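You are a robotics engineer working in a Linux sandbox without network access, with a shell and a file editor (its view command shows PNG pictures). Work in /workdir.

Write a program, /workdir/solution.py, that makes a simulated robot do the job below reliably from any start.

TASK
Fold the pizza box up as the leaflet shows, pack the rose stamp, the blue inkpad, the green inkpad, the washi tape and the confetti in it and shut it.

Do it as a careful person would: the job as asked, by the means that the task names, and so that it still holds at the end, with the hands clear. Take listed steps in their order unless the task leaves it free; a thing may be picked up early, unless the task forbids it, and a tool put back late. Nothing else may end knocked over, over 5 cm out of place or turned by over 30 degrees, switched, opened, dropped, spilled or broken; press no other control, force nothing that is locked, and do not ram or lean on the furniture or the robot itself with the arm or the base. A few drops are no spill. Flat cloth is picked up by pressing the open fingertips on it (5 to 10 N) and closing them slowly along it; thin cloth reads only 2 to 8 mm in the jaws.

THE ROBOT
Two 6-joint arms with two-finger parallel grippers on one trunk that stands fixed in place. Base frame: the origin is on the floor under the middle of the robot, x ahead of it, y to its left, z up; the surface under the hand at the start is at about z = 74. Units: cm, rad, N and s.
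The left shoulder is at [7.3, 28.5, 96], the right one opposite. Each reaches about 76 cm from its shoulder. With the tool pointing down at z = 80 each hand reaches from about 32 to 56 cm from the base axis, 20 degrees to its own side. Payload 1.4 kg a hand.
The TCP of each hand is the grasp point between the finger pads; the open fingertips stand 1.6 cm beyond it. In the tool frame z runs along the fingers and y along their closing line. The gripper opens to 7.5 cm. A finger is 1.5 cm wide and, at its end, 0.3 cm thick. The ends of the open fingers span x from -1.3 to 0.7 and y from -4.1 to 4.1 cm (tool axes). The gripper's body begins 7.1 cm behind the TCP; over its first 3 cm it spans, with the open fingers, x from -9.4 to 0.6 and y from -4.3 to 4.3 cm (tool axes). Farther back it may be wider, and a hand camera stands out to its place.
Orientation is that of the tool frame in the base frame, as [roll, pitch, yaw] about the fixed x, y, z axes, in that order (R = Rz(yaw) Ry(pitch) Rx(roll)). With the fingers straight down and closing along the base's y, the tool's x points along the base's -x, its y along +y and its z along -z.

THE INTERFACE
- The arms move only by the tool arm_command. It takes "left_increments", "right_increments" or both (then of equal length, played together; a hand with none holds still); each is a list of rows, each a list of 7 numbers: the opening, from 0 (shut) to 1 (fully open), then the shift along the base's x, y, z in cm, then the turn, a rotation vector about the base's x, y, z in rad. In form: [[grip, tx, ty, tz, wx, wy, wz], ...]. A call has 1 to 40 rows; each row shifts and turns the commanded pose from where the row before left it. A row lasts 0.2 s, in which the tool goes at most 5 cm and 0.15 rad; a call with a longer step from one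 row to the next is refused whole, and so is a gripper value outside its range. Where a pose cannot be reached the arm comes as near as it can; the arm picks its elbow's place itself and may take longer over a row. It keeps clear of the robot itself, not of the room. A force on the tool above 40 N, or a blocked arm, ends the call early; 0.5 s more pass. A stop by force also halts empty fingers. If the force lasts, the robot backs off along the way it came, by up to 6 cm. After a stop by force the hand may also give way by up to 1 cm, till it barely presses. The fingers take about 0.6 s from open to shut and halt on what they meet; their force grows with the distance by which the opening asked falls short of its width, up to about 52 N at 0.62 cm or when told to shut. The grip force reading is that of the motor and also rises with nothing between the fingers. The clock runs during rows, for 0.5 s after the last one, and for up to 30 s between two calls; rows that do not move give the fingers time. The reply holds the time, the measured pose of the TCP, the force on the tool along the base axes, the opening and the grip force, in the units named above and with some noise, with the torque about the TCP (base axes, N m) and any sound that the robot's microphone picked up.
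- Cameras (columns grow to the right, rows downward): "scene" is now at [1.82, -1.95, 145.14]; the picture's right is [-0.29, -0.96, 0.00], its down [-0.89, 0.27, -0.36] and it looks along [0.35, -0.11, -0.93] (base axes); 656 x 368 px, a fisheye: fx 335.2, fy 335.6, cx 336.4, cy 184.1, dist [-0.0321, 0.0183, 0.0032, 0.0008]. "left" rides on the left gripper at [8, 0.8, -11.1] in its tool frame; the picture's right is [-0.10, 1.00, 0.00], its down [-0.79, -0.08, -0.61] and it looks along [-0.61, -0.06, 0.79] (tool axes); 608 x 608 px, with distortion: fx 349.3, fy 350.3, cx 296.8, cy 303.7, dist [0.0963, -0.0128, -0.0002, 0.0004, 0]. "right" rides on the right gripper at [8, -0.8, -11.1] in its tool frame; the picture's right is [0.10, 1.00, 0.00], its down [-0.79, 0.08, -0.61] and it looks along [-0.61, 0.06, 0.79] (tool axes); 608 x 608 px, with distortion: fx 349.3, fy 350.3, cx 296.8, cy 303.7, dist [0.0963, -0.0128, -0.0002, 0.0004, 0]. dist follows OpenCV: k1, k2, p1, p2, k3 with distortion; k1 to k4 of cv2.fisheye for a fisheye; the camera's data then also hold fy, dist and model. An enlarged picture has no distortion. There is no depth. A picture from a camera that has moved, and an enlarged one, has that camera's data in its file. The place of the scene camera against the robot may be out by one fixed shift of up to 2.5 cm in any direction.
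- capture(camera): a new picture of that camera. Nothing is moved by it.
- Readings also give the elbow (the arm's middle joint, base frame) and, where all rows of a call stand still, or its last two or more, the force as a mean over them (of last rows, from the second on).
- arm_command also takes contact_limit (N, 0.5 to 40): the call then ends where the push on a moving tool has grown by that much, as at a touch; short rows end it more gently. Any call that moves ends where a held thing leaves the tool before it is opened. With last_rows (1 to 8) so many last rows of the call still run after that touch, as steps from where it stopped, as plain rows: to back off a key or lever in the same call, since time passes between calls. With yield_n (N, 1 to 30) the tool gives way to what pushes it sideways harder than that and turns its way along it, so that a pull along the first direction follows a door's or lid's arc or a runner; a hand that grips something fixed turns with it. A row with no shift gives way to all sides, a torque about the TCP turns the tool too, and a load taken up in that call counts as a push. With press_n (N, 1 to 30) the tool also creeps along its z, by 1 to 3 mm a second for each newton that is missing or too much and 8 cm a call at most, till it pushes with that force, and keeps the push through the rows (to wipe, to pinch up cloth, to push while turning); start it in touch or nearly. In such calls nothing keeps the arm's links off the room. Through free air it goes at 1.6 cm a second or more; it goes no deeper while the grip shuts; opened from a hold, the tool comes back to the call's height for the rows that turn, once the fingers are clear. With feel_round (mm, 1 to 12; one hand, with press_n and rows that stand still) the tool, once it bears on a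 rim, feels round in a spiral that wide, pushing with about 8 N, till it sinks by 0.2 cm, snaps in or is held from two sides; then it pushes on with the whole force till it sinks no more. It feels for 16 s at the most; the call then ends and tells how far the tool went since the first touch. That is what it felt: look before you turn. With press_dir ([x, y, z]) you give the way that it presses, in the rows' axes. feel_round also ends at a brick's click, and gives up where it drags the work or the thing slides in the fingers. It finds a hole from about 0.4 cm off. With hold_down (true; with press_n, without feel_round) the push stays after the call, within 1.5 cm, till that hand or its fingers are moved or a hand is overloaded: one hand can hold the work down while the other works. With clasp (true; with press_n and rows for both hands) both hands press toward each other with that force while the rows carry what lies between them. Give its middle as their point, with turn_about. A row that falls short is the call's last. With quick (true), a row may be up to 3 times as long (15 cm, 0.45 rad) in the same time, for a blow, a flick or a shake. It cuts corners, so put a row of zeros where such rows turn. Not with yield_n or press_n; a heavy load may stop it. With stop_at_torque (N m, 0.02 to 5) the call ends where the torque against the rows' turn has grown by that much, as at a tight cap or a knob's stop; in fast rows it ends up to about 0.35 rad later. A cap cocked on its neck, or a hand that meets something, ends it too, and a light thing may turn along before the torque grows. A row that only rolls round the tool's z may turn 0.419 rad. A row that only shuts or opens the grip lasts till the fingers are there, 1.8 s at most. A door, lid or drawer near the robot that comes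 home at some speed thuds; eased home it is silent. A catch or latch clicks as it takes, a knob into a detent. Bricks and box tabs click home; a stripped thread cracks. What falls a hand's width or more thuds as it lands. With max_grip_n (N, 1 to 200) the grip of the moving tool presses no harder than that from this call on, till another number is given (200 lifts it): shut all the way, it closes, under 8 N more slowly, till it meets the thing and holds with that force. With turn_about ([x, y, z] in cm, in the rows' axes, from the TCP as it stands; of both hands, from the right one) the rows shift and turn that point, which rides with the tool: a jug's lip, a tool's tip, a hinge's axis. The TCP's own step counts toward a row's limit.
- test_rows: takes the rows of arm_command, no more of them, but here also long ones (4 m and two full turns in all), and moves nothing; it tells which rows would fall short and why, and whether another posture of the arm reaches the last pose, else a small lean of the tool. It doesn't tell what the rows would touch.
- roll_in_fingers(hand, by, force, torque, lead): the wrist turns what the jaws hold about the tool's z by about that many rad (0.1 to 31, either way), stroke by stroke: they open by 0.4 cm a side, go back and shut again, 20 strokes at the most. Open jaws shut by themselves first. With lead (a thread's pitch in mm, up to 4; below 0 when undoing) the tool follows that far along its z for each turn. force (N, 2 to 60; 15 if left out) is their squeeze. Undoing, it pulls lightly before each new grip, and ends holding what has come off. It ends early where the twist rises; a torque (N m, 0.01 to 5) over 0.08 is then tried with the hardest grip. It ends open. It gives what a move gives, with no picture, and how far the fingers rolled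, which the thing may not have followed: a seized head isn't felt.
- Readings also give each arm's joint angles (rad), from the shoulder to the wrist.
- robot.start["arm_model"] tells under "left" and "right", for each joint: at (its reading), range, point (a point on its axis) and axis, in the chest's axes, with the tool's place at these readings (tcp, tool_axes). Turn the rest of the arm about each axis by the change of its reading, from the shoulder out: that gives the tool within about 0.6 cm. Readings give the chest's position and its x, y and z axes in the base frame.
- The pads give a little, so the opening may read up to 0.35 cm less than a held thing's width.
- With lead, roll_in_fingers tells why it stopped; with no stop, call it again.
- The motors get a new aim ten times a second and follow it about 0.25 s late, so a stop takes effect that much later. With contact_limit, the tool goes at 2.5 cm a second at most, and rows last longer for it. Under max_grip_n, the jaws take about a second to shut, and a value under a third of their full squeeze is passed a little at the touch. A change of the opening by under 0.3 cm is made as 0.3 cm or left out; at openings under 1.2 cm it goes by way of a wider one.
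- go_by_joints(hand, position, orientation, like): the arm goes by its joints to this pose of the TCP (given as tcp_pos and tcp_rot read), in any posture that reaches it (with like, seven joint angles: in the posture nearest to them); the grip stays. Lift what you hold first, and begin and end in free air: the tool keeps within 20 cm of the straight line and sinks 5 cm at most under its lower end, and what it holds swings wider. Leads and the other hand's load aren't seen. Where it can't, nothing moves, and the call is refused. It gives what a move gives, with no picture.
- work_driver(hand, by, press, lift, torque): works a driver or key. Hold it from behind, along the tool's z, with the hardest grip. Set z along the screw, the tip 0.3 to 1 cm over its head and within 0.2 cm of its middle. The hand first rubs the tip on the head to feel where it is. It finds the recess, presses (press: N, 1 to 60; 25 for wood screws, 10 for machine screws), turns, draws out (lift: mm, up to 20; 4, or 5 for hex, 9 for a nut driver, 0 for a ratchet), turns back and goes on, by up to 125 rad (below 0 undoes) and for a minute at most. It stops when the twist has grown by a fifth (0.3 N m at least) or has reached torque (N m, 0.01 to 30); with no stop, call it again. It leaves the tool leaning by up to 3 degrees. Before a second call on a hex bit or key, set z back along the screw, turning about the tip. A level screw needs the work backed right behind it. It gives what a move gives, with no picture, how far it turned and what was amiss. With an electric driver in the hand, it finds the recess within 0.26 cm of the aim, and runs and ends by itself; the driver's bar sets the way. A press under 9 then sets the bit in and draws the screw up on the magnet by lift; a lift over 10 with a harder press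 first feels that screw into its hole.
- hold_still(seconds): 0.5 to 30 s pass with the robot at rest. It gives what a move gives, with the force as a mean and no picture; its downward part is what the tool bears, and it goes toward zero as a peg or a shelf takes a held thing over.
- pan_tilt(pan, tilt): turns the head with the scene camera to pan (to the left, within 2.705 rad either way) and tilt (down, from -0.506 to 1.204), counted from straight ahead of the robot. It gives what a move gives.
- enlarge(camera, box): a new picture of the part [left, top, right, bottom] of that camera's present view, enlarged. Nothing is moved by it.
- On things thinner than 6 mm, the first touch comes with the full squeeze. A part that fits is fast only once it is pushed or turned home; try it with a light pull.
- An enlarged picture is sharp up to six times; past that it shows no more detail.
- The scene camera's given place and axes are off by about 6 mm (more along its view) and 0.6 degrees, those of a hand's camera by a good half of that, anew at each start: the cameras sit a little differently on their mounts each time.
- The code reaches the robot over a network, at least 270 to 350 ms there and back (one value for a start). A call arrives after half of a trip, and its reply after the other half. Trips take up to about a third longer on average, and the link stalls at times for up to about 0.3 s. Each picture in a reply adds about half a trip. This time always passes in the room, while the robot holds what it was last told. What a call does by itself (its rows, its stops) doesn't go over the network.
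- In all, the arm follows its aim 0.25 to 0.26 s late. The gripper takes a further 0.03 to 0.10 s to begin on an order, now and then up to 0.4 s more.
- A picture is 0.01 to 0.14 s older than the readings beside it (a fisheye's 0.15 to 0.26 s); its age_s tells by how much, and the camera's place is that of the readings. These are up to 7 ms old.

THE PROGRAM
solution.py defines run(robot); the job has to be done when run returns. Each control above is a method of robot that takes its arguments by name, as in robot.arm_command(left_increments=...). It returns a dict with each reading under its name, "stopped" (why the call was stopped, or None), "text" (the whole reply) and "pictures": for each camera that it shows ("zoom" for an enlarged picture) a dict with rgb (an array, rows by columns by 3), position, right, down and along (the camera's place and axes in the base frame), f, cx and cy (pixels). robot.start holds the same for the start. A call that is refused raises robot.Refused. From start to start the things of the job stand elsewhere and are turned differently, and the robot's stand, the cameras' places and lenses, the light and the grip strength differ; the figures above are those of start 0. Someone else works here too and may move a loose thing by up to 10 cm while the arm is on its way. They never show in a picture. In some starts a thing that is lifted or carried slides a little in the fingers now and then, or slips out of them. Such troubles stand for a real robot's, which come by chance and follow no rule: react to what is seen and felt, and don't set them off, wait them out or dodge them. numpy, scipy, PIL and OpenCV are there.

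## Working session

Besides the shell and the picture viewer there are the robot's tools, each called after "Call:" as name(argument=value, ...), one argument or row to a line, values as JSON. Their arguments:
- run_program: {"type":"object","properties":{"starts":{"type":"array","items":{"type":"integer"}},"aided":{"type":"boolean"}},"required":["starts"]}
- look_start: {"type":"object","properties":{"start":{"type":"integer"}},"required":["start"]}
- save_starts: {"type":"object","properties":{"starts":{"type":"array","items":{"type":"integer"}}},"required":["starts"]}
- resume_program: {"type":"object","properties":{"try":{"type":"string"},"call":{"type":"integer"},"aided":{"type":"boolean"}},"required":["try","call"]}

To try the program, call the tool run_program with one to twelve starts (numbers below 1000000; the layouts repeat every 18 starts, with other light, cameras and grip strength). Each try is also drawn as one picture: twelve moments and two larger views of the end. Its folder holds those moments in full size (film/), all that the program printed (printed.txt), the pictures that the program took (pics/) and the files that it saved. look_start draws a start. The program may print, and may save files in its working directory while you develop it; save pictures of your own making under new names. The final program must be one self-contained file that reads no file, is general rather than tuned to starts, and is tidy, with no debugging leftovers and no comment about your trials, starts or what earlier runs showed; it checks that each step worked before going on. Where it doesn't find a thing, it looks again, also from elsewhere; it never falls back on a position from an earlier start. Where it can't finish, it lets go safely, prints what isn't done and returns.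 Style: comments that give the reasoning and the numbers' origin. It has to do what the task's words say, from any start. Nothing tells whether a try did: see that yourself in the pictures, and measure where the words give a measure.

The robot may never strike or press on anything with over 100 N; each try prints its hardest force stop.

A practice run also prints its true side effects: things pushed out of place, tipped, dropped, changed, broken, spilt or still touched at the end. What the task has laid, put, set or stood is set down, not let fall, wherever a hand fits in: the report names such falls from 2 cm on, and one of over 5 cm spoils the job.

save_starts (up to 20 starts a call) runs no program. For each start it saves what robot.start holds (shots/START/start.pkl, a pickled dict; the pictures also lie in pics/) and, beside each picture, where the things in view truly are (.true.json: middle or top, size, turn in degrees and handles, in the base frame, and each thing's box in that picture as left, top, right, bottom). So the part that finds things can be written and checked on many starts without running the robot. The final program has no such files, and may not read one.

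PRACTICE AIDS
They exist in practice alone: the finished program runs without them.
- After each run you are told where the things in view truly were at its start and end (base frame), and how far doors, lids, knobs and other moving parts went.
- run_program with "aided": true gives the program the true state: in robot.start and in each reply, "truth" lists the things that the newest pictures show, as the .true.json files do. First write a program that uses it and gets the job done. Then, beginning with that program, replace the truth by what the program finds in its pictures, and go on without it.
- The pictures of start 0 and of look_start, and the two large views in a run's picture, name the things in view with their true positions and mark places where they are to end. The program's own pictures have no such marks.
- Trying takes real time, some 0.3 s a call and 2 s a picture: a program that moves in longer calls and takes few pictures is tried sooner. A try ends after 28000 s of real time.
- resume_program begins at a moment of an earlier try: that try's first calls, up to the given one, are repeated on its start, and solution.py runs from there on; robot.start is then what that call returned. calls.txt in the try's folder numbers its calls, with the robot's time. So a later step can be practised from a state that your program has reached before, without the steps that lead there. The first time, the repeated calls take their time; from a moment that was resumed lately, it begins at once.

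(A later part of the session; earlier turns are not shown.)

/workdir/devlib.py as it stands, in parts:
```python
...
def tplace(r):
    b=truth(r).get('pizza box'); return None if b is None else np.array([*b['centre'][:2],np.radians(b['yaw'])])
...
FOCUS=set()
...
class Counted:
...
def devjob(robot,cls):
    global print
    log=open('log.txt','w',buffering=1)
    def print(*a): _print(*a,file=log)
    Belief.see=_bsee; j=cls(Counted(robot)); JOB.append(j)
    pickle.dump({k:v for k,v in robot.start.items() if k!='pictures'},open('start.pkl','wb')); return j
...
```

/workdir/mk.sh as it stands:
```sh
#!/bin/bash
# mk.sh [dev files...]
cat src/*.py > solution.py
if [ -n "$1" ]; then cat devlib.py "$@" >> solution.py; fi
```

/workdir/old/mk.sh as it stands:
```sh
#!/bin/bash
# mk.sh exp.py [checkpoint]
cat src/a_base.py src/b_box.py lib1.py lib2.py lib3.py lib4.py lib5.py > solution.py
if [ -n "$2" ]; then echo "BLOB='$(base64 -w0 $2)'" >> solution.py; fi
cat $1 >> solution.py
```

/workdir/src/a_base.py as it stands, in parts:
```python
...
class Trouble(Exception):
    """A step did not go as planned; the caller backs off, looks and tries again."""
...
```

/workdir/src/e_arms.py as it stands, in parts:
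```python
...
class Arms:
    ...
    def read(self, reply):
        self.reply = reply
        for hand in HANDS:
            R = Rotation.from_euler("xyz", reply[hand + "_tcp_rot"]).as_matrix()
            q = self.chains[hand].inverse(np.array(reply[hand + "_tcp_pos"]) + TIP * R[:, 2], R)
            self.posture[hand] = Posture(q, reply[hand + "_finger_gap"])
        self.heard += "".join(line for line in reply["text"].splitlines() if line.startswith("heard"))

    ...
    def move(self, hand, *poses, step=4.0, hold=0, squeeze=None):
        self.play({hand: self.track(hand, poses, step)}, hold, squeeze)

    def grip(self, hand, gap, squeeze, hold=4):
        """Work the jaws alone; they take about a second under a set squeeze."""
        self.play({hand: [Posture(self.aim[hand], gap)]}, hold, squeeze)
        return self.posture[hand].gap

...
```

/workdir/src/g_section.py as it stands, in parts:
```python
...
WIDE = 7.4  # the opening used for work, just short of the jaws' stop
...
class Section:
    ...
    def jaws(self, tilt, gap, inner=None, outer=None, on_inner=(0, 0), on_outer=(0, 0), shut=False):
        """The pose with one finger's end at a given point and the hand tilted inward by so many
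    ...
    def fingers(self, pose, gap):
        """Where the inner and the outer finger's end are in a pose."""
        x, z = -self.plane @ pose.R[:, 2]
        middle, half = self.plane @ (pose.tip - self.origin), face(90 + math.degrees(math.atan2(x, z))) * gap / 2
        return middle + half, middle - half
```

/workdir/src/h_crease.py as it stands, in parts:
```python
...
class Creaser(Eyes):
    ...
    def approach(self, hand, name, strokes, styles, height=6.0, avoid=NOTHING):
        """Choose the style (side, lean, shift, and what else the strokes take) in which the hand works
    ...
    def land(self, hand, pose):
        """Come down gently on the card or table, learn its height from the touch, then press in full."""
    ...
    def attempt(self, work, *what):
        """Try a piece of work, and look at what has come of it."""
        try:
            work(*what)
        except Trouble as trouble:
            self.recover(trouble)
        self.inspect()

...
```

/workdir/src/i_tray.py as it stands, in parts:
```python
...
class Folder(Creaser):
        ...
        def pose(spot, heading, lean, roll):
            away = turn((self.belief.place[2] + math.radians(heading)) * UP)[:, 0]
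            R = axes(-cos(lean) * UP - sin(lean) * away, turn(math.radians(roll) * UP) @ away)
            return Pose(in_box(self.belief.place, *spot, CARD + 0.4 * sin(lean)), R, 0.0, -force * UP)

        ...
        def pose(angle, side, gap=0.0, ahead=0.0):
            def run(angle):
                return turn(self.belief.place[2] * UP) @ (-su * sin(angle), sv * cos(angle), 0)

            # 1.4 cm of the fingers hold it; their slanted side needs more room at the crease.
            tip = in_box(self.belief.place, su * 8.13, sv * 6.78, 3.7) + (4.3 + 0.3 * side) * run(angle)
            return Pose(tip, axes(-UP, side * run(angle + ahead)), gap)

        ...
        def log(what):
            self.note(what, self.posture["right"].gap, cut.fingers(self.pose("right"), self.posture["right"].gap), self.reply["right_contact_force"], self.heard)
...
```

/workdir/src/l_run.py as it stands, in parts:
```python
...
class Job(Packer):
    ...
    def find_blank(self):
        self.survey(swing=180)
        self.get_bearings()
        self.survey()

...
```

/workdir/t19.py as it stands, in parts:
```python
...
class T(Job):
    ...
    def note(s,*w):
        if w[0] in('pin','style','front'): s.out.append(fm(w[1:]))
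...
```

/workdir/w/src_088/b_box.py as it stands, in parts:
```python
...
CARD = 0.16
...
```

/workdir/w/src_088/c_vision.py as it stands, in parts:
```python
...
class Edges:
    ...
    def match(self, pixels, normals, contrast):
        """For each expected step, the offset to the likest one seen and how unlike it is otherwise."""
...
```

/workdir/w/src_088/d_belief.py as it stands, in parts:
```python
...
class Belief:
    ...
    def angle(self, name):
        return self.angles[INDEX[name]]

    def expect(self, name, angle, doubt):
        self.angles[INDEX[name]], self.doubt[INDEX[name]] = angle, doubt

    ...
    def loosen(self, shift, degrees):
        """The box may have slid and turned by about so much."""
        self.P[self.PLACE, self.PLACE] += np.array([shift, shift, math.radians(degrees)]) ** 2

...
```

View /workdir/w/m.png

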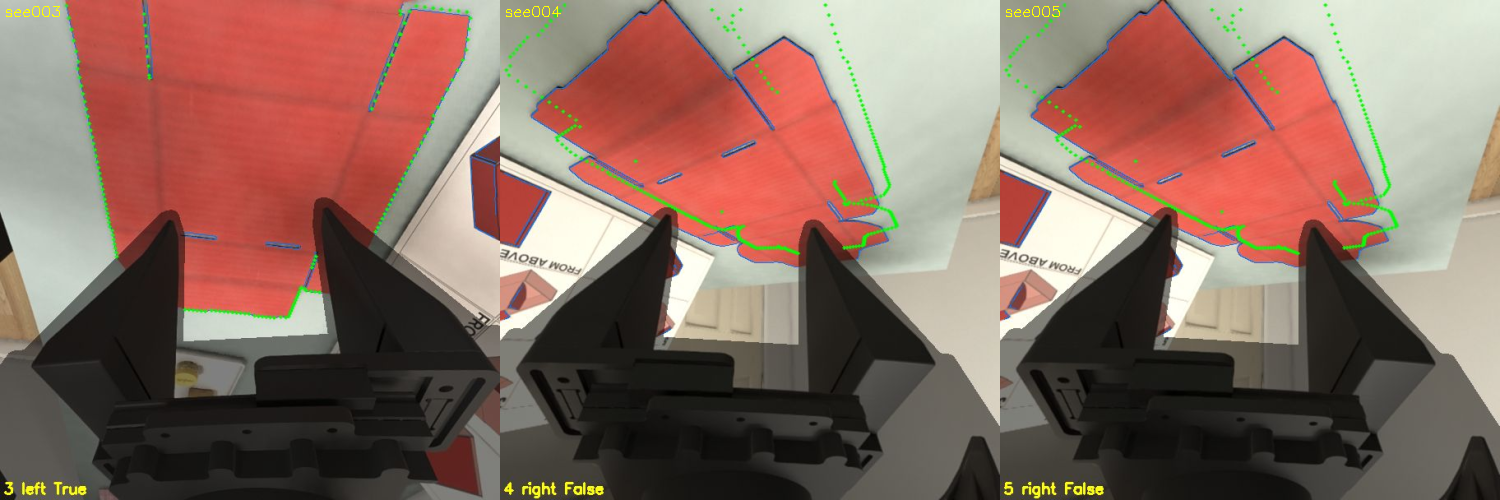

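```bash
cd /workdir; cat > st_lift.py <<'E'
import re,sys,glob
for d in sorted(glob.glob(f'runs/{sys.argv[1]}_start*'),key=lambda d:int(d.split('start')[1])):
    L=open(d+'/log.txt').read().splitlines(); out={}; name=None; last=None
    for l in L:
        m=re.match(r'\S+ angle (\w+) (\S+)',l)
        if m:
            name=m[1]; out.setdefault(name,[]).append(f'{float(m[2]):.0f}'); continue
        m=re.match(r'\S+ lifted (\S+)',l)
        if m:
            t=re.search(name+r'=(\S+)',l); out[name].append(f'L({m[1]},{t[1] if t else ""})')
        if re.match(r'\S+ bent',l): out[name].append('B')
        if re.match(r'\S+ nip ',l):
            t=re.search(name+r'=(\S+)',l); out[name].append(f'N({t[1] if t else ""})')
        if l.startswith('trying') and name and '===== fold_ears' not in l: out[name].append('!')
        if '=====' in l: name=None
    print(d.split('_')[1]); 
    for k,v in out.items(): print('   ',k,' '.join(v)[:230])
E
python st_lift.py 089
```

```text
start1
    sideL -0 L(4.33,0) 2 L(4.11,6) 7 L(4.46,16) 17 L(4.7,48) 22 B 65 N(138) 75 N(140) 80
    sideR 0 L(4.2,8) 8 L(4.29,14) 14 L(4.67,48) 19 B 65 N(134) 73 N(140) 79
    flap -0 L(3.76,7) 8 L(3.81,12) 12 L(3.94,47) 18 L(3.87,60) 24
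    wingL 0 L(3.99,17) 17 L(3.9,59) 29 B 65 N(158) 82 N(163) 89
    wingR 0 L(3.65,8) 9 L(3.48,10) 10 L(3.89,46) 19 B 63 N(163) 85 N(166) 91
start2
    sideL 0 L(4.25,8) 8 L(4.62,48) 20 B 64 N(138) 75 N(141) 81
    sideR 0 L(4.33,8) 8 L(4.42,13) 13 ! 18 L(4.42,61) 23 B 64 N(137) 74 N(140) 80
    flap -0 L(3.7,9) 9 ! 16 L(3.85,60) 23
    wingL 0 L(3.73,16) 16 L(3.95,55) 27 B 64 N(155) 82 N(163) 90
    wingR 0 L(3.65,7) 7 L(4,44) 17 L(3.95,57) 22 B 66 N(161) 84 N(165) 90
start3
    sideL 0 L(4.29,6) 7 L(4.5,45) 18 L(4.5,60) 26 B 64 N(137) 74 N(140) 80
    sideR 0 L(4.5,7) 7 L(4.38,12) 11 ! 15 L(4.53,53) 20 B 64 N(137) 74 ! 74 N(140) 80
    flap -0 L(3.74,12) 12 L(3.98,54) 20
    wingL 0 L(3.84,14) 15 L(4.19,55) 27 ! 28 B 64 N(148) 77 N(162) 87
    wingR 0 L(3.76,6) 7 L(3.49,6) 7 L(3.76,10) 10 L(3.74,10) 11 L(3.55,13) 13 L(3.52,14) 15 L(3.6,14) 14 L(3.7,16) 16 ! 17 L(3.46,17) 16 L(3.75,17) 17 L(3.69,54) 22 B 63 N(158)
start9
    sideL -0 L(4.45,5) 4 L(4.4,5) 5 L(4.1,7) 7 L(4.35,13) 13 L(4.55,55) 23 ! 25 B 64 N(136) 74 N(140) 80
    sideR 0 L(4.5,4) 4 L(4.15,4) 4 L(4.17,6) 6 L(4.3,12) 12 L(4.33,13) 12 L(4.45,56) 22 B 64 N(137) 74 N(142) 80
    flap -0 L(3.75,0) 1 L(3.88,1) 3 L(3.77,4) 5 L(3.65,4) 5 L(3.73,6) 7 L(3.77,6) 7 L(3.65,7) 8 L(3.5,6) 7 L(3.62,7) 8 L(3.73,8) 9 L(3.73,9) 9 L(3.58,9) 10 L(3.62,9) 9 L(3.62,9)
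start12
    sideR 0 L(4.51,2) 3 L(4.33,7) 8 L(4.22,11) 11 L(4.36,13) 12 L(4.73,50) 18 ! 18 ! 27 ! 28 ! 26 B 65 N(138) 75 N(141) 80
    sideL 0 L(4.4,13) 13 L(4.69,53) 22 B 64 N(140) 76 N(143) 81
    flap -0 L(3.78,0) 0 L(3.72,3) 3 L(3.54,6) 5 L(3.54,12) 11 L(4,47) 17 L(3.7,62) 24
    wingL 0 L(4.03,17) 16 L(3.85,56) 26 B 64 N(159) 83 N(164) 90
    wingR 0 L(3.67,1) 2 L(3.85,8) 8 L(3.76,9) 10 L(3.59,11) 11 L(3.65,16) 16 L(3.96,52) 21 B 64 N(160) 84 N(167) 92
start16
    sideL -0 L(4.5,15) 15 L(4.59,56) 26 B 65 N(140) 77
    sideR 0 L(4.41,8) 8 L(4.5,18) 16 L(4.47,61) 23 B 65 N(140) 76 N(143) 81
    flap -0 L(3.78,10) 10 L(3.96,50) 20
    wingL 0 L(3.6,18) 18 B 65 N(163) 86 N(167) 92
    wingR 0 L(3.72,11) 11 L(3.93,48) 19 B 64 N(162) 85 N(164) 92
start17
    sideR 0 L(4.4,8) 8 L(4.4,18) 16 L(4.56,60) 21 ! 25 B 64 N(138) 75 N(140) 80
    sideL -0 L(4.6,14) 14 L(4.64,52) 25 B 65 N(137) 75 N(141) 81
    flap -0 L(3.64,6) 6 L(3.6,16) 14 L(3.84,56) 21
    wingL 0 L(3.68,16) 16 L(3.92,56) 26 ! 26 B 65 N(157) 81 N(161) 88
    wingR 0 L(3.8,6) 7 L(3.84,7) 8 L(3.8,14) 15 L(3.8,49) 19 B 64 N(160) 84 N(164) 91
start18
    sideR 0 L(4.74,13) 13 ! 17 L(4.56,60) 22 B 64 N(138) 75 N(140) 79
    sideL 0 ! -0 L(4.19,9) 9 L(4.5,17) 16 L(4.65,55) 23 B 65 N(138) 75 N(141) 81
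    flap -0 L(3.66,6) 7 L(3.94,45) 17 L(3.88,60) 23
    wingL 0 L(3.81,16) 16 L(3.91,57) 27 B 65 N(160) 83 N(163) 89
    wingR 0 L(3.72,7) 8 L(3.72,8) 9 L(3.66,12) 13 L(3.69,14) 15 L(3.97,46) 19 B 64 N(160) 85 N(166) 91
start23
    sideR 0 L(4.41,10) 10 L(4.69,45) 17 L(4.58,56) 23 ! 28 B 64 N(137) 74 N(142) 80
    sideL -0 L(4.34,14) 13 L(4.55,55) 24 B 64 N(139) 76 N(141) 81
    flap -0 L(3.92,8) 8 L(3.6,12) 12 L(3.92,52) 20
    wingL 0 L(3.78,18) 18 L(3.81,58) 28 B 64 N(158) 84 N(166) 91
    wingR 0 L(3.74,10) 10 L(3.46,14) 14 L(3.95,49) 19 B 64 N(164) 86
start26
start28
    sideL 0 L(4.33,14) 15 L(4.66,53) 24 B 61 N(137) 74 N(141) 80
    sideR 0 L(4.45,11) 11 L(4.51,16) 14 L(4.46,54) 20 B 65 N(138) 75 N(142) 80
    flap -0 L(3.65,5) 6 L(3.7,12) 12 L(3.91,49) 19
    wingL 0 L(3.79,14) 15 L(3.96,52) 24 B 65 N(160) 83 N(164) 90
    wingR 0 L(3.61,8) 8 L(3.53,13) 12 L(3.52,14) 14 L(3.97,44) 17 L(3.91,53) 21 B 64 N(157) 84 N(166) 91
start32
    sideR 0 L(4.44,6) 7 L(4.38,8) 9 L(4.17,12) 11 L(4.72,50) 19 ! 28 B 64 N(137) 74 N(141) 79
    sideL -0 L(4.3,16) 16 L(4.62,53) 24 B 64 N(138) 75 N(141) 81
    flap -0 L(3.5,2) 3 L(3.5,5) 5 L(3.5,7) 7 L(3.71,8) 8 L(3.57,9) 9 L(3.88,45) 16 L(3.85,57) 21
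    wingL 0 L(3.64,16) 16 L(3.78,58) 26 ! 26 B 64 N(159) 82 N(164) 89
    wingR 0 L(3.71,12) 12 L(3.85,42) 16 L(3.92,51) 20 B 64 N(164) 86 N(167) 92
```

```bash
cd /workdir; sed -n '/angle wingR/,$p' runs/089_start3/log.txt | sed 's/back=-*0 //; s/lid=-*0 //; s/flap=[0-9]* //; s/wingL=[0-9]* //' | cut -c1-220 | grep -v "angle " | head -50
```

```text
956/416 style wingR [1 0 0 40] 0.29 | wingR=1 [37.8 15.4 -4] z74.1
964/420 touch [-0.3 0.07 -0.08] | wingR=1 [37.8 15.4 -4] z74.1
972/422 lift 5.65 [[0.63 0.05] [-5.01 -0.2]] 40 0 | wingR=1 [38.3 15.4 -5] z74.1
975/423 lifted 3.76 | wingR=6 [38.2 15.4 -5] z74.1
981/427 style wingR [1 0 0 40] 0.27 | wingR=6 [38.1 15.4 -4] z74.1
989/431 touch [-0.17 0.11 -0.03] | wingR=6 [38.1 15.4 -4] z74.1
998/433 lift 5.52 [[0.59 0.03] [-4.92 -0.24]] 40 0 | wingR=5 [38.6 15.4 -4] z74.1
1000/434 lifted 3.49 | wingR=6 [38.4 15.3 -4] z74.1
1007/438 style wingR [1 0 0 40] 0.27 | wingR=6 [38.3 15.2 -4] z74.1
1015/442 touch [-0.21 0.07 0.01] | wingR=6 [38.3 15.2 -4] z74.1
1023/444 lift 5.5 [[0.52 0.04] [-4.97 -0.23]] 40 0 | wingR=6 [38.9 15.3 -4] z74.1
1026/445 lifted 3.76 | wingR=10 [38.7 15.2 -3] z74.1
1032/449 style wingR [1 0 0 40] 0.26 | wingR=10 [38.6 15.2 -3] z74.1
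1040/453 touch [-0.13 0.06 -0.04] | wingR=10 [38.6 15.2 -3] z74.1
1049/455 lift 5.38 [[0.45 0.05] [-4.92 -0.22]] 40 0 | wingR=10 [39.2 15.2 -3] z74.1
1051/456 lifted 3.74 | wingR=10 [38.9 15.1 -2] z74.1
1057/460 style wingR [1 0 0 40] 0.29 | wingR=10 [38.8 15 -2] z74.1
1066/464 touch [-0.24 0.05 -0.04] | wingR=10 [38.8 15.1 -2] z74.1
1074/466 lift 5.47 [[0.64 0.06] [-4.82 -0.19]] 40 0 | wingR=10 [39.2 15.1 -2] z74.1
1076/467 lifted 3.55 | wingR=13 [38.8 15 0] z74.1
1082/471 style wingR [1 0 0 40] 0.36 | wingR=13 [38.7 14.8 0] z74.1
1091/475 touch [-0.16 0.09 -0] | wingR=13 [38.7 14.8 0] z74.1
1099/477 lift 5.44 [[0.55 0.05] [-4.88 -0.2]] 40 0 | wingR=13 [39.2 14.9 0] z74.1
1102/478 lifted 3.52 | wingR=14 [38.7 14.7 2] z74.1
1108/482 style wingR [1 0 0 40] 0.41 | wingR=14 [38.7 14.7 2] z74.1
1116/486 touch [-0.22 0.22 -0.04] | wingR=14 [38.7 14.7 2] z74.1
1124/488 lift 5.44 [[0.49 0.07] [-4.94 -0.17]] 40 0 | wingR=14 [39.3 14.7 2] z74.1
1127/489 lifted 3.6 | wingR=14 [38.7 14.5 4] z74.1
1133/493 settle [39.75 14.46 0.07] 4.98 [38 15.25 -0.04] 0.03 | wingR=14 [38.6 14.4 4] z74.1
1133/493 style sideR [1 0 0 0 0] 0.13 | wingR=14 [38.6 14.4 4] z74.1
1143/497 pinch 0.16 0 [0] 0 | wingR=14 [38.5 14.5 4] z74.1
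1151/502 style wingR [1 0 0 40] 0.45 | wingR=14 [36.7 15.3 -2] z74.1
1159/506 touch [-0.05 0.03 -0.08] | wingR=14 [36.7 15.3 -2] z74.1
1167/508 lift 5.29 [[0.36 0.04] [-4.92 -0.22]] 40 0 | wingR=14 [37.4 15.4 -2] z74.1
1170/509 lifted 3.7 | wingR=16 [36.9 15.2 0] z74.1
1176/513 style wingR [1 0 0 40] 0.45 | wingR=16 [36.9 15.1 0] z74.1
1184/517 touch [-0.16 0.03 -0.03] | wingR=16 [36.9 15.2 0] z74.1
1192/519 lift 5.35 [[0.38 0.06] [-4.96 -0.18]] 40 0 | wingR=16 [37.5 15.2 0] z74.1
  STOP in move:985 < lift:1378 < crease:1485 < fold_back:1851 rows 8 tip [48.12 35.7 75.44] z [0.45 0.01 -0.89] F [-0.4, -0.7, -1.0] q [-0.28 0.59 2.12 0.03 1.47 1.35] call 520 []
trying again: stopped in row 7 (left hand): the force on the tool passed its limit at 40 N (the readings are from after the stop); the commanded pose is now the measured one
1202/525 style wingR [1 0 0 40] 0.45 | wingR=16 [37.1 15.1 2] z74.1
1210/529 touch [-0.22 0.51 -0.02] | wingR=16 [37.1 15.1 2] z74.1
1218/531 lift 5.34 [[0.51 0.08] [-4.82 -0.17]] 40 0 | wingR=17 [37.7 15.1 2] z74.1
1221/532 lifted 3.46 | wingR=17 [37.2 15 4] z74.1
1227/536 style wingR [1 0 0 40] 0.45 | wingR=17 [37.2 15 4] z74.1
1234/540 touch [-0.15 0.49 0] | wingR=17 [37.2 15 4] z74.1
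1243/542 lift 5.29 [[0.43 0.07] [-4.86 -0.17]] 40 0 | wingR=17 [37.8 15 4] z74.1
1245/543 lifted 3.75 | wingR=17 [37.4 14.9 6] z74.1
1251/547 settle [38.49 14.79 0.11] 5.54 [38 15.25 -0.04] 0.03 | wingR=17 [37.3 14.8 6] z74.1
1251/547 style sideR [-1 0 0 0 0] 0.45 | wingR=17 [37.3 14.8 6] z74.1
```

```bash
cd /workdir; cat > x8.py <<'E'
VARS=[(8,15,15,0),(8,16,20,2),(6,12,14,0),(11,20,25,2)]
def lift(self,name,S,P0,P1,Ax):
        def strokes(cut, tilt):
            return [cut.jaws(-1.7, WIDE, inner=(1.0, CARD), on_inner=(0, -12), on_outer=(0, -6)),
                    cut.jaws(tilt, 4.5, inner=(0, CARD), on_inner=(0, -P1))]
        styles = sorted(self.styles((40,), (33,), (27,)), key=lambda style: abs(style[1]) > 20)
        cut, tilt = self.approach("left", name, strokes, styles)
        self.land("left", strokes(cut, tilt)[0])
        gap = self.grip("left", 0, S, hold=6)
        self.note("lift", gap, cut.fingers(self.pose("left"), gap), tilt, cut.lean)
        self.belief.expect(name, max(self.belief.angle(name), 0.4 * tilt), 7)
        self.belief.loosen(0.5, 2)
        if gap < 3:
            raise Trouble("the finger slid over the card's edge")
        x = cut.fingers(self.pose("left"), gap)[0][0]
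        stages = np.linspace((0, gap, x, P0,0), (tilt, gap-0.4, x, P1,Ax), 5)
        self.move("left", *[cut.jaws(t, g, inner=(x, CARD), on_inner=(a, -p))._replace(gap=min(gap, cut.width) - 0.9)
                            for t, g, x,p,a in stages])
        g=self.posture["left"].gap
        self.note("lifted", g,cut.fingers(self.pose("left"), g),self.reply['left_contact_force'])
        self.move("left", cut.jaws(tilt, gap, inner=(x, CARD), on_inner=(0, -4)), hold=2)
        self.move("left", cut.jaws(tilt, gap, inner=(x, CARD + 1)), cut.jaws(tilt, WIDE, inner=(x, 2)),
                  cut.jaws(tilt / 2, WIDE, inner=(x, 7)), squeeze=40)
@guarded
def run(robot):
    j=devjob(robot,Job); j.find_blank()
    k=int(round(abs(tplace(robot.start)[1])*10))
    for i,name in enumerate(('flap','wingR','sideR')):
        FOCUS.clear(); FOCUS.add(name)
        for n in range(2):
            v=VARS[(k+i+n)%4]
            j.note('VAR',name,v)
            j.attempt(lift,j,name,*v)
            j.note('RESULT')
            if j.belief.angle(name)>18: break
E
./mk.sh x8.py
```

```text
(no output)
```

Call:
run_program(
  starts=[9,12,32,17,23],
  aided=true,
)

```text
start 9: the program ran to its end; ended at 205 s after 93 calls; force stops 0; side effects: none; picture: runs/090_start9/film.png
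truly, at the start (base frame, cm): pizza box middle [39.2, 20.8, 74.1], turned -5.0 degrees; rose stamp middle [40.3, -10.1, 75.4], turned 1.0 degrees; pizza box inside top [39.2, 20.9, 74.2], turned -5.0 degrees; blue inkpad middle [40.6, -2.9, 75.3], turned -7.0 degrees; green inkpad middle [47.7, -3.3, 75.3], turned 0.0 degrees; washi tape middle [47.4, -10.5, 75.3], turned -4.0 degrees; confetti middle [43.2, -17.5, 75.4], turned -4.0 degrees; pizza box left front ear middle [27.8, 12.0, 74.1], turned to -0.0 degrees (shut 90.0, open 0.0); pizza box left side middle [28.5, 21.6, 74.1], turned to -0.0 degrees (shut 90.0, open 0.0); pizza box wall top middle [38.2, 8.3, 74.1], turned to -0.0 degrees (shut 90.0, open 0.0); pizza box front wall middle [38.4, 11.1, 74.1], turned to -0.0 degrees (shut 90.0, open 0.0); pizza box inner wall middle [38.0, 5.5, 74.1], turned to -0.0 degrees (shut 90.0, open 0.0); folded cream t-shirt middle [56.2, -40.5, 77.1], turned -89.0 degrees; folded cream t-shirt middle [56.5, -40.1, 75.0], turned -91.0 degrees; pizza box left back ear middle [29.3, 31.2, 74.1], turned to 0.0 degrees (shut 90.0, open 0.0); pizza box right front ear middle [49.1, 10.2, 74.1], turned to -0.0 degrees (shut 90.0, open 0.0)
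truly, at the end (base frame, cm): pizza box middle [40.8, 22.1, 74.1], turned -6.0 degrees; rose stamp middle [40.3, -10.1, 75.4], turned 1.0 degrees; pizza box inside top [40.8, 22.2, 74.3], turned -6.0 degrees; blue inkpad middle [40.6, -2.9, 75.3], turned -7.0 degrees; green inkpad middle [47.7, -3.3, 75.3], turned 0.0 degrees; washi tape middle [47.4, -10.5, 75.3], turned -4.0 degrees; confetti middle [43.2, -17.5, 75.4], turned -4.0 degrees; pizza box left lid wing middle [33.1, 42.2, 74.1], turned to 0.4 degrees (shut 90.0, open 0.0); pizza box left back ear middle [31.1, 32.7, 74.1], turned to 0.1 degrees (shut 90.0, open 0.0); pizza box lid flap middle [43.6, 49.4, 74.8], turned to 19.0 degrees (shut 90.0, open 0.0); pizza box lid middle [42.7, 40.8, 74.1], turned to -0.1 degrees (shut 90.0, open 0.0); pizza box back wall middle [41.8, 31.7, 74.1], turned to 0.1 degrees (shut 90.0, open 0.0); pizza box left side middle [30.1, 23.2, 74.1], turned to 0.1 degrees (shut 90.0, open 0.0); pizza box right lid wing middle [52.4, 40.2, 74.2], turned to 0.7 degrees (shut 90.0, open 0.0); pizza box right back ear middle [52.3, 30.5, 74.7], turned to 0.2 degrees (shut 90.0, open 0.0); folded cream t-shirt middle [56.2, -40.5, 77.1], turned -89.0 degrees
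truly, parts that move: pizza box left front ear turns from 90 (shut) to 0 (open) degrees: -0 at the start, -0 to -0 on the way, -0 at the end; pizza box left side turns from 90 (shut) to 0 (open) degrees: -0 at the start, -0 to 0.1 on the way, 0.1 at the end; pizza box wall top turns from 90 (shut) to 0 (open) degrees: -0 at the start, -0 to -0 on the way, -0 at the end; pizza box front wall turns from 90 (shut) to 0 (open) degrees: -0 at the start, -0 to 0.3 on the way, 0.2 at the end; pizza box inner wall turns from 90 (shut) to 0 (open) degrees: -0 at the start, -0 to -0 on the way, -0 at the end; pizza box left back ear turns from 90 (shut) to 0 (open) degrees: 0 at the start, 0 to 0.1 on the way, 0.1 at the end; pizza box right front ear turns from 90 (shut) to 0 (open) degrees: -0 at the start, -0 to 0.1 on the way, 0.1 at the end; pizza box left lid wing turns from 90 (shut) to 0 (open) degrees: 0 at the start, 0 to 0.4 on the way, 0.4 at the end

start 12: the program ran to its end; ended at 197 s after 86 calls; force stops 2, the hardest at 47 N; side effects: none; picture: runs/090_start12/film.png
truly, at the start (base frame, cm): pizza box middle [31.8, 14.5, 74.1], turned -19.0 degrees; rose stamp middle [44.3, -18.0, 75.4], turned -176.0 degrees; pizza box inside top [31.9, 14.6, 74.2], turned -19.0 degrees; blue inkpad middle [44.3, -25.2, 75.3], turned 175.0 degrees; green inkpad middle [37.1, -25.1, 75.3], turned -178.0 degrees; washi tape middle [37.2, -17.9, 75.3], turned 179.0 degrees; confetti middle [41.1, -10.8, 75.4], turned 179.0 degrees; pizza box front wall middle [28.7, 5.3, 74.1], turned to -0.0 degrees (shut 90.0, open 0.0); pizza box wall top middle [27.8, 2.6, 74.1], turned to -0.0 degrees (shut 90.0, open 0.0); pizza box inner wall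 middle [26.9, -0.1, 74.1], turned to -0.0 degrees (shut 90.0, open 0.0); pizza box left front ear middle [18.6, 8.7, 74.1], turned to -0.0 degrees (shut 90.0, open 0.0); pizza box left side middle [21.7, 17.9, 74.1], turned to -0.0 degrees (shut 90.0, open 0.0); pizza box right front ear middle [38.8, 1.8, 74.1], turned to -0.0 degrees (shut 90.0, open 0.0); gift goods tray middle [40.9, -18.0, 74.6], turned 179.0 degrees; pizza box right side middle [42.0, 11.0, 74.1], turned to -0.0 degrees (shut 90.0, open 0.0); pizza box back wall middle [34.9, 23.6, 74.1], turned to -0.0 degrees (shut 90.0, open 0.0)
truly, at the end (base frame, cm): pizza box middle [34.2, 14.1, 74.1], turned -18.0 degrees; rose stamp middle [44.3, -18.0, 75.4], turned -176.0 degrees; pizza box inside top [34.2, 14.2, 74.3], turned -18.0 degrees; blue inkpad middle [44.3, -25.2, 75.3], turned 175.0 degrees; green inkpad middle [37.1, -25.1, 75.3], turned -178.0 degrees; washi tape middle [37.2, -17.9, 75.3], turned 179.0 degrees; confetti middle [41.1, -10.8, 75.4], turned 179.0 degrees; pizza box left lid wing middle [31.0, 35.3, 74.1], turned to 0.4 degrees (shut 90.0, open 0.0); pizza box lid flap middle [42.8, 40.1, 74.9], turned to 22.2 degrees (shut 90.0, open 0.0); pizza box left back ear middle [27.0, 26.6, 74.1], turned to 0.2 degrees (shut 90.0, open 0.0); pizza box lid middle [40.1, 32.0, 74.1], turned to -0.1 degrees (shut 90.0, open 0.0); folded cream t-shirt middle [51.2, -45.5, 77.1], turned -89.0 degrees; folded cream t-shirt middle [51.5, -45.1, 75.0], turned -91.0 degrees; pizza box back wall middle [37.2, 23.2, 74.1], turned to 0.0 degrees (shut 90.0, open 0.0); pizza box right lid wing middle [49.3, 29.3, 74.7], turned to 17.5 degrees (shut 90.0, open 0.0); pizza box left side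 middle [24.0, 17.5, 74.1], turned to 0.1 degrees (shut 90.0, open 0.0)
truly, parts that move: pizza box front wall turns from 90 (shut) to 0 (open) degrees: -0 at the start, -0 to 0.2 on the way, 0.1 at the end; pizza box wall top turns from 90 (shut) to 0 (open) degrees: -0 at the start, -0 to -0 on the way, -0 at the end; pizza box inner wall turns from 90 (shut) to 0 (open) degrees: -0 at the start, -0 to -0 on the way, -0 at the end; pizza box left front ear turns from 90 (shut) to 0 (open) degrees: -0 at the start, -0 to -0 on the way, -0 at the end; pizza box left side turns from 90 (shut) to 0 (open) degrees: -0 at the start, -0 to 0.1 on the way, 0.1 at the end; pizza box right front ear turns from 90 (shut) to 0 (open) degrees: -0 at the start, -0 to 0.4 on the way, 0.4 at the end; pizza box right side turns from 90 (shut) to 0 (open) degrees: -0 at the start, -0 to 14.6 on the way, 7.9 at the end; pizza box back wall turns from 90 (shut) to 0 (open) degrees: -0 at the start, -0.3 to 0.1 on the way, 0 at the end

start 32: the program ran to its end; ended at 205 s after 95 calls; force stops 0; side effects: none; picture: runs/090_start32/film.png
truly, at the start (base frame, cm): pizza box middle [32.3, 19.2, 74.1], turned -8.0 degrees; rose stamp middle [38.6, -7.1, 75.4], turned -108.0 degrees; pizza box inside top [32.4, 19.4, 74.2], turned -8.0 degrees; blue inkpad middle [45.4, -9.7, 75.3], turned -117.0 degrees; green inkpad middle [42.5, -16.3, 75.3], turned -109.0 degrees; washi tape middle [35.9, -13.6, 75.3], turned -113.0 degrees; confetti middle [30.7, -7.4, 75.4], turned -113.0 degrees; pizza box right side middle [42.9, 17.7, 74.1], turned to -0.0 degrees (shut 90.0, open 0.0); gift goods tray middle [37.3, -10.2, 74.6], turned -113.0 degrees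; pizza box back wall middle [33.7, 28.8, 74.1], turned to -0.0 degrees (shut 90.0, open 0.0); pizza box right back ear middle [44.3, 27.2, 74.1], turned to 0.0 degrees (shut 90.0, open 0.0); pizza box front wall middle [30.9, 9.7, 74.1], turned to -0.0 degrees (shut 90.0, open 0.0); pizza box right front ear middle [41.5, 8.1, 74.1], turned to -0.0 degrees (shut 90.0, open 0.0); pizza box wall top middle [30.5, 6.8, 74.1], turned to -0.0 degrees (shut 90.0, open 0.0); pizza box left side middle [21.7, 20.8, 74.1], turned to -0.0 degrees (shut 90.0, open 0.0); pizza box left back ear middle [23.1, 30.2, 74.1], turned to 0.0 degrees (shut 90.0, open 0.0)
truly, at the end (base frame, cm): pizza box middle [33.6, 20.5, 74.1], turned -10.0 degrees; rose stamp middle [38.6, -7.1, 75.4], turned -108.0 degrees; pizza box inside top [33.6, 20.6, 74.3], turned -10.0 degrees; blue inkpad middle [45.4, -9.7, 75.3], turned -117.0 degrees; green inkpad middle [42.5, -16.3, 75.3], turned -109.0 degrees; washi tape middle [35.9, -13.6, 75.3], turned -113.0 degrees; confetti middle [30.7, -7.4, 75.4], turned -113.0 degrees; pizza box left lid wing middle [27.2, 41.0, 74.1], turned to 0.4 degrees (shut 90.0, open 0.0); pizza box lid flap middle [38.1, 47.5, 75.0], turned to 23.8 degrees (shut 90.0, open 0.0); pizza box lid middle [36.7, 39.1, 74.1], turned to 0.0 degrees (shut 90.0, open 0.0); pizza box left back ear middle [24.6, 31.7, 74.1], turned to 0.2 degrees (shut 90.0, open 0.0); pizza box back wall middle [35.2, 30.0, 74.1], turned to -0.0 degrees (shut 90.0, open 0.0); pizza box right lid wing middle [46.2, 37.8, 74.6], turned to 14.9 degrees (shut 90.0, open 0.0); pizza box left side middle [23.0, 22.2, 74.1], turned to 0.1 degrees (shut 90.0, open 0.0); folded cream t-shirt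 middle [51.2, -40.5, 77.1], turned -89.0 degrees; pizza box right back ear middle [45.7, 28.2, 74.5], turned to 0.2 degrees (shut 90.0, open 0.0)
truly, parts that move: pizza box right side turns from 90 (shut) to 0 (open) degrees: -0 at the start, -0 to 8.3 on the way, 8.3 at the end; pizza box back wall turns from 90 (shut) to 0 (open) degrees: -0 at the start, -0.2 to 0.1 on the way, -0 at the end; pizza box right back ear turns from 90 (shut) to 0 (open) degrees: 0 at the start, 0 to 0.2 on the way, 0.2 at the end; pizza box front wall turns from 90 (shut) to 0 (open) degrees: -0 at the start, -0 to 0.2 on the way, 0.2 at the end; pizza box right front ear turns from 90 (shut) to 0 (open) degrees: -0 at the start, -0 to 0.1 on the way, 0.1 at the end; pizza box wall top turns from 90 (shut) to 0 (open) degrees: -0 at the start, -0 to -0 on the way, -0 at the end; pizza box left side turns from 90 (shut) to 0 (open) degrees: -0 at the start, -0 to 0.1 on the way, 0.1 at the end; pizza box left back ear turns from 90 (shut) to 0 (open) degrees: 0 at the start, 0 to 0.2 on the way, 0.2 at the end

start 17: the program ran to its end; ended at 207 s after 96 calls; force stops 0; side effects: none; picture: runs/090_start17/film.png
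truly, at the start (base frame, cm): pizza box middle [33.4, 18.1, 74.1], turned -10.0 degrees; rose stamp middle [30.9, -12.0, 75.4], turned -16.0 degrees; pizza box inside top [33.4, 18.2, 74.2], turned -10.0 degrees; blue inkpad middle [33.2, -5.2, 75.3], turned -24.0 degrees; green inkpad middle [40.0, -7.8, 75.3], turned -17.0 degrees; washi tape middle [37.5, -14.5, 75.3], turned -21.0 degrees; confetti middle [31.5, -20.0, 75.4], turned -21.0 degrees; gift goods tray middle [34.1, -13.2, 74.6], turned -21.0 degrees; pizza box front wall middle [31.7, 8.6, 74.1], turned to -0.0 degrees (shut 90.0, open 0.0); pizza box left front ear middle [21.1, 10.4, 74.1], turned to -0.0 degrees (shut 90.0, open 0.0); pizza box wall top middle [31.2, 5.8, 74.1], turned to -0.0 degrees (shut 90.0, open 0.0); pizza box inner wall middle [30.7, 3.0, 74.1], turned to -0.0 degrees (shut 90.0, open 0.0); pizza box left side middle [22.8, 20.0, 74.1], turned to -0.0 degrees (shut 90.0, open 0.0); pizza box right front ear middle [42.2, 6.7, 74.1], turned to -0.0 degrees (shut 90.0, open 0.0); pizza box right side middle [43.9, 16.2, 74.1], turned to -0.0 degrees (shut 90.0, open 0.0); pizza box left back ear middle [24.5, 29.4, 74.1], turned to 0.0 degrees (shut 90.0, open 0.0)
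truly, at the end (base frame, cm): pizza box middle [34.7, 19.5, 74.1], turned -10.0 degrees; rose stamp middle [30.9, -12.0, 75.4], turned -16.0 degrees; pizza box inside top [34.8, 19.7, 74.2], turned -10.0 degrees; blue inkpad middle [33.2, -5.2, 75.3], turned -24.0 degrees; green inkpad middle [40.0, -7.8, 75.3], turned -17.0 degrees; washi tape middle [37.5, -14.5, 75.3], turned -21.0 degrees; confetti middle [31.5, -20.0, 75.4], turned -21.0 degrees; pizza box left lid wing middle [28.7, 40.2, 74.1], turned to 0.5 degrees (shut 90.0, open 0.0); pizza box lid flap middle [39.7, 46.7, 74.4], turned to 8.2 degrees (shut 90.0, open 0.0); pizza box lid middle [38.2, 38.1, 74.1], turned to -0.0 degrees (shut 90.0, open 0.0); pizza box left back ear middle [26.0, 30.9, 74.1], turned to 0.2 degrees (shut 90.0, open 0.0); pizza box back wall middle [36.5, 29.0, 74.1], turned to 0.0 degrees (shut 90.0, open 0.0); pizza box right lid wing middle [47.6, 36.7, 74.8], turned to 21.1 degrees (shut 90.0, open 0.0); folded cream t-shirt middle [51.2, -40.5, 77.1], turned -89.0 degrees; pizza box left side middle [24.2, 21.5, 74.1], turned to 0.0 degrees (shut 90.0, open 0.0); folded cream t-shirt middle [51.5, -40.1, 75.0], turned -91.0 degrees
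truly, parts that move: pizza box front wall turns from 90 (shut) to 0 (open) degrees: -0 at the start, -0 to 0.1 on the way, 0 at the end; pizza box left front ear turns from 90 (shut) to 0 (open) degrees: -0 at the start, -0 to -0 on the way, -0 at the end; pizza box wall top turns from 90 (shut) to 0 (open) degrees: -0 at the start, -0 to -0 on the way, -0 at the end; pizza box inner wall turns from 90 (shut) to 0 (open) degrees: -0 at the start, -0 to -0 on the way, -0 at the end; pizza box left side turns from 90 (shut) to 0 (open) degrees: -0 at the start, -0 to -0 on the way, 0 at the end; pizza box right front ear turns from 90 (shut) to 0 (open) degrees: -0 at the start, -0 to 0.1 on the way, 0.1 at the end; pizza box right side turns from 90 (shut) to 0 (open) degrees: -0 at the start, -0 to 54.6 on the way, 25.2 at the end; pizza box left back ear turns from 90 (shut) to 0 (open) degrees: 0 at the start, 0 to 0.2 on the way, 0.2 at the end

start 23: the program ran to its end; ended at 178 s after 84 calls; force stops 0; side effects: none; picture: runs/090_start23/film.png
truly, at the start (base frame, cm): pizza box middle [37.0, 19.5, 74.1], turned 3.0 degrees; rose stamp middle [45.7, -8.8, 75.4], turned -82.0 degrees; pizza box inside top [37.0, 19.7, 74.2], turned 3.0 degrees; blue inkpad middle [52.9, -8.3, 75.3], turned -91.0 degrees; green inkpad middle [53.2, -15.5, 75.3], turned -84.0 degrees; washi tape middle [46.0, -15.9, 75.3], turned -87.0 degrees; confetti middle [38.7, -12.6, 75.4], turned -87.0 degrees; pizza box left front ear middle [26.8, 9.2, 74.1], turned to -0.0 degrees (shut 90.0, open 0.0); pizza box front wall middle [37.5, 9.9, 74.1], turned to -0.0 degrees (shut 90.0, open 0.0); pizza box wall top middle [37.7, 7.0, 74.1], turned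 to -0.0 degrees (shut 90.0, open 0.0); pizza box inner wall middle [37.8, 4.2, 74.1], turned to -0.0 degrees (shut 90.0, open 0.0); pizza box left side middle [26.3, 18.9, 74.1], turned to -0.0 degrees (shut 90.0, open 0.0); gift goods tray middle [45.9, -12.2, 74.6], turned -87.0 degrees; pizza box right front ear middle [48.2, 10.4, 74.1], turned to -0.0 degrees (shut 90.0, open 0.0); pizza box right side middle [47.7, 20.1, 74.1], turned to -0.0 degrees (shut 90.0, open 0.0); pizza box left back ear middle [25.8, 28.5, 74.1], turned to 0.0 degrees (shut 90.0, open 0.0)
truly, at the end (base frame, cm): pizza box middle [38.4, 20.6, 74.1], turned 3.0 degrees; rose stamp middle [45.7, -8.8, 75.4], turned -82.0 degrees; pizza box inside top [38.3, 20.7, 74.3], turned 3.0 degrees; blue inkpad middle [52.9, -8.3, 75.3], turned -91.0 degrees; green inkpad middle [53.2, -15.5, 75.3], turned -84.0 degrees; washi tape middle [46.0, -15.9, 75.3], turned -87.0 degrees; confetti middle [38.7, -12.6, 75.4], turned -87.0 degrees; pizza box lid flap middle [36.8, 48.0, 74.9], turned to 22.5 degrees (shut 90.0, open 0.0); pizza box left lid wing middle [27.6, 39.1, 74.1], turned to 0.4 degrees (shut 90.0, open 0.0); pizza box lid middle [37.3, 39.4, 74.1], turned to -0.0 degrees (shut 90.0, open 0.0); pizza box left back ear middle [27.1, 29.5, 74.1], turned to 0.2 degrees (shut 90.0, open 0.0); pizza box right lid wing middle [46.7, 40.2, 75.0], turned to 25.2 degrees (shut 90.0, open 0.0); pizza box back wall middle [37.8, 30.2, 74.1], turned to 0.0 degrees (shut 90.0, open 0.0); pizza box right back ear middle [48.4, 30.7, 74.8], turned to 0.3 degrees (shut 90.0, open 0.0); pizza box left side middle [27.7, 19.9, 74.1], turned to 0.1 degrees (shut 90.0, open 0.0); folded cream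 t-shirt middle [56.2, -40.5, 77.1], turned -89.0 degrees
truly, parts that move: pizza box left front ear turns from 90 (shut) to 0 (open) degrees: -0 at the start, -0 to -0 on the way, -0 at the end; pizza box front wall turns from 90 (shut) to 0 (open) degrees: -0 at the start, -0 to 0.2 on the way, 0 at the end; pizza box wall top turns from 90 (shut) to 0 (open) degrees: -0 at the start, -0 to -0 on the way, -0 at the end; pizza box inner wall turns from 90 (shut) to 0 (open) degrees: -0 at the start, -0 to -0 on the way, -0 at the end; pizza box left side turns from 90 (shut) to 0 (open) degrees: -0 at the start, -0 to 0.1 on the way, 0.1 at the end; pizza box right front ear turns from 90 (shut) to 0 (open) degrees: -0 at the start, -0 to -0 on the way, 0 at the end; pizza box right side turns from 90 (shut) to 0 (open) degrees: -0 at the start, -0 to 14.7 on the way, 14.7 at the end; pizza box left back ear turns from 90 (shut) to 0 (open) degrees: 0 at the start, 0 to 0.2 on the way, 0.2 at the end
```

```bash
cd /workdir; for d in runs/090_start*; do echo "## $d"; grep -E "VAR|lifted|RESULT|STOP|trying" $d/log.txt | sed 's/^[0-9/]* //; s/ \[[^]]*\] z7.*//' | awk '/^VAR/{printf "\n"} {printf "%s ;; ", $0}' | sed 's/VAR //; s/lifted //; s/RESULT |//'| cut -c1-200; echo; done
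```

```text
## runs/090_start12

flap [8 16 20 2] | flap=0 ;; 4.8 [[0.44 -0.01] [-3.34 2.94]] [1.2 2.7 20.5] | flap=50 ;;  flap=22 ;; 
wingR [6 12 14 0] | wingR=0 ;; 4.73 [[1.16 -0.02] [-2.59 2.87]] [1.1 -1.5 12.5] | wingR=0 ;;  wingR=0 ;; 
wingR [11 20 25 2] | wingR=0 ;;  STOP in move:985 < lift:2477 < attempt:1518 < run:2493 rows 8 tip [47.71 30.92 75.85] z [0.62 -0.22 -0.75] F [-1.2, 1.2, 4.7] q [-0.02 0.53 2.48 -0.58 1.32 -1.89] call
sideR [11 20 25 2] | sideR=0 ;;  STOP in move:985 < lift:2477 < attempt:1518 < run:2493 rows 8 tip [41.58 11.8 75.12] z [0.38 -0.15 -0.91] F [-4.8, 1.2, -2.6] q [0.37 0.51 2.25 -0.07 1.55 1.57] call 6
sideR [8 15 15 0] | sideR=0 ;;  STOP in move:985 < lift:2477 < attempt:1518 < run:2493 rows 5 tip [43.67 11.22 75.56] z [0.52 -0.2 -0.83] F [-2.4, 1.6, 2.9] q [0.36 0.53 2.32 -0.33 1.56 1.57] call 81 

## runs/090_start17

flap [8 16 20 2] | flap=0 ;; 4.04 [[0.63 -0.01] [-2.57 2.45]] [-0.3 -0.2 23.1] | flap=8 ;;  flap=8 ;; 
flap [6 12 14 0] | flap=8 ;; 3.72 [[0.81 0.12] [-2.17 2.35]] [-2.8 -0.4 14.3] | flap=8 ;;  flap=8 ;; 
wingR [6 12 14 0] | wingR=0 ;; 4.16 [[1.16 0.07] [-2.13 2.6]] [2 0.6 9.3] | wingR=0 ;;  wingR=0 ;; 
wingR [11 20 25 2] | wingR=0 ;;  STOP in move:985 < lift:2477 < attempt:1518 < run:2493 rows 5 tip [46.49 38.35 76.09] z [0.63 -0.11 -0.77] F [-0.8, 0.8, 1.0] q [-0.45 0.58 2.27 -0.33 1.18 1.08] call 
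sideR [11 20 25 2] | sideR=0 ;;  STOP in move:985 < lift:2477 < attempt:1518 < run:2493 rows 8 tip [44.05 17.76 75.95] z [0.64 -0.12 -0.76] F [0.7, 1.3, -0.6] q [0.21 0.5 2.54 -0.64 1.58 1.65] call 80
sideR [8 15 15 0] | sideR=0 ;; 4.72 [[0.15 -0.21] [-3.57 2.69]] [-3.2 3.5 23.9] | sideR=55 ;;  sideR=55 ;; 

## runs/090_start23

flap [11 20 25 2] | flap=0 ;; 5 [[0.59 -0.22] [-3.38 2.82]] [1.7 0.8 26.5] | flap=52 ;;  flap=22 ;; 
wingR [8 15 15 0] | wingR=0 ;; 3.46 [[0.58 -0.11] [-2.16 2.01]] [1 -0.2 17] | wingR=11 ;;  wingR=11 ;; 
wingR [8 16 20 2] | wingR=11 ;; 4.44 [[0.91 -0.45] [-2.62 2.25]] [1.9 0.7 21.7] | wingR=57 ;;  wingR=25 ;; 
sideR [8 16 20 2] | sideR=0 ;;  STOP in move:985 < lift:2477 < attempt:1518 < run:2493 rows 5 tip [46.94 21.5 75.87] z [0.64 0.03 -0.77] F [1.7, -0.2, 0.0] q [0.19 0.52 2.47 -0.59 1.71 1.7] call 66 []
sideR [6 12 14 0] | sideR=0 ;; 4.06 [[1.11 -0.07] [-2.14 2.37]] [3.8 -0.3 11.3] | sideR=15 ;;  sideR=15 ;; 

## runs/090_start32

flap [8 15 15 0] | flap=0 ;; 3.81 [[0.22 -0.01] [-2.8 2.31]] [0.1 0.2 14.6] | flap=6 ;;  flap=6 ;; 
flap [8 16 20 2] | flap=6 ;; 4.44 [[0.4 -0.12] [-3.09 2.62]] [-1.8 4.1 19.4] | flap=54 ;;  flap=24 ;; 
wingR [8 16 20 2] | wingR=0 ;; 3.57 [[0.94 -0.45] [-1.92 1.69]] [1.4 0 20.5] | wingR=15 ;;  wingR=15 ;; 
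wingR [6 12 14 0] | wingR=15 ;; 3.57 [[0.82 0] [-2.02 2.17]] [1.2 1.7 10] | wingR=15 ;;  wingR=15 ;; 
sideR [6 12 14 0] | sideR=0 ;; 4.93 [[1.53 -0.06] [-2.37 2.96]] [3.3 -0.7 8] | sideR=0 ;;  sideR=0 ;; 
sideR [11 20 25 2] | sideR=0 ;;  STOP in move:985 < lift:2477 < attempt:1518 < run:2493 rows 8 tip [43.02 19.49 75.69] z [0.63 -0.1 -0.77] F [0.0, 0.2, -0.9] q [0.2 0.48 2.6 -0.68 1.58 1.6] call 90 []

## runs/090_start9

flap [8 15 15 0] | flap=0 ;; 3.7 [[-0.07 -0.1] [-2.99 2.17]] [-1.2 0.5 14.4] | flap=3 ;;  flap=3 ;; 
flap [8 16 20 2] | flap=3 ;; 3.67 [[0.34 -0.24] [-2.59 1.98]] [3.8 0.8 17.6] | flap=19 ;;  flap=19 ;; 
wingR [8 16 20 2] | wingR=0 ;; 3.48 [[1.25 -0.49] [-1.56 1.56]] [2.8 -0.5 16.7] | wingR=1 ;;  wingR=1 ;; 
wingR [6 12 14 0] | wingR=1 ;; 3.48 [[0.58 -0.01] [-2.22 2.07]] [-1.3 -0.4 14.5] | wingR=1 ;;  wingR=1 ;; 
sideR [6 12 14 0] | sideR=0 ;; 4.58 [[0.95 -0.12] [-2.66 2.71]] [1.5 -0.4 13.7] | sideR=3 ;;  sideR=3 ;; 
sideR [11 20 25 2] | sideR=3 ;;  STOP in move:985 < lift:2477 < attempt:1518 < run:2493 rows 8 tip [49.08 21.54 75.83] z [0.64 -0.06 -0.76] F [-2.0, 1.5, 3.3] q [0.12 0.57 2.36 -0.58 1.57 1.58] call 8
```

```bash
cd /workdir; python - <<'E'
s=open('x8.py').read()
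s=s.replace("VARS=[(8,15,15,0),(8,16,20,2),(6,12,14,0),(11,20,25,2)]","VARS=[(10,17,19,3),(10,15,16,5),(14,19,20,5)]").replace("%4]","%3]")
s=s.replace("(0, gap, x, P0,0)","(0, gap, x, P0,Ax*.7)")
s=s.replace('''        self.move("left", cut.jaws(tilt, gap, inner=(x, CARD), on_inner=(0, -4)), hold=2)
        self.move("left", cut.jaws(tilt, gap, inner=(x, CARD + 1)), cut.jaws(tilt, WIDE, inner=(x, 2)),''','''        self.move("left", cut.jaws(tilt, g, inner=(x, CARD), on_inner=(0, -3)), step=2, hold=1)
        self.move("left", cut.jaws(tilt, g+.4, inner=(x, CARD + .3)), cut.jaws(tilt, gap, inner=(x, CARD + 1)), cut.jaws(tilt, WIDE, inner=(x, 2)),''')
open('x8.py','w').write(s)
E
./mk.sh x8.py
```

```text
(no output)
```

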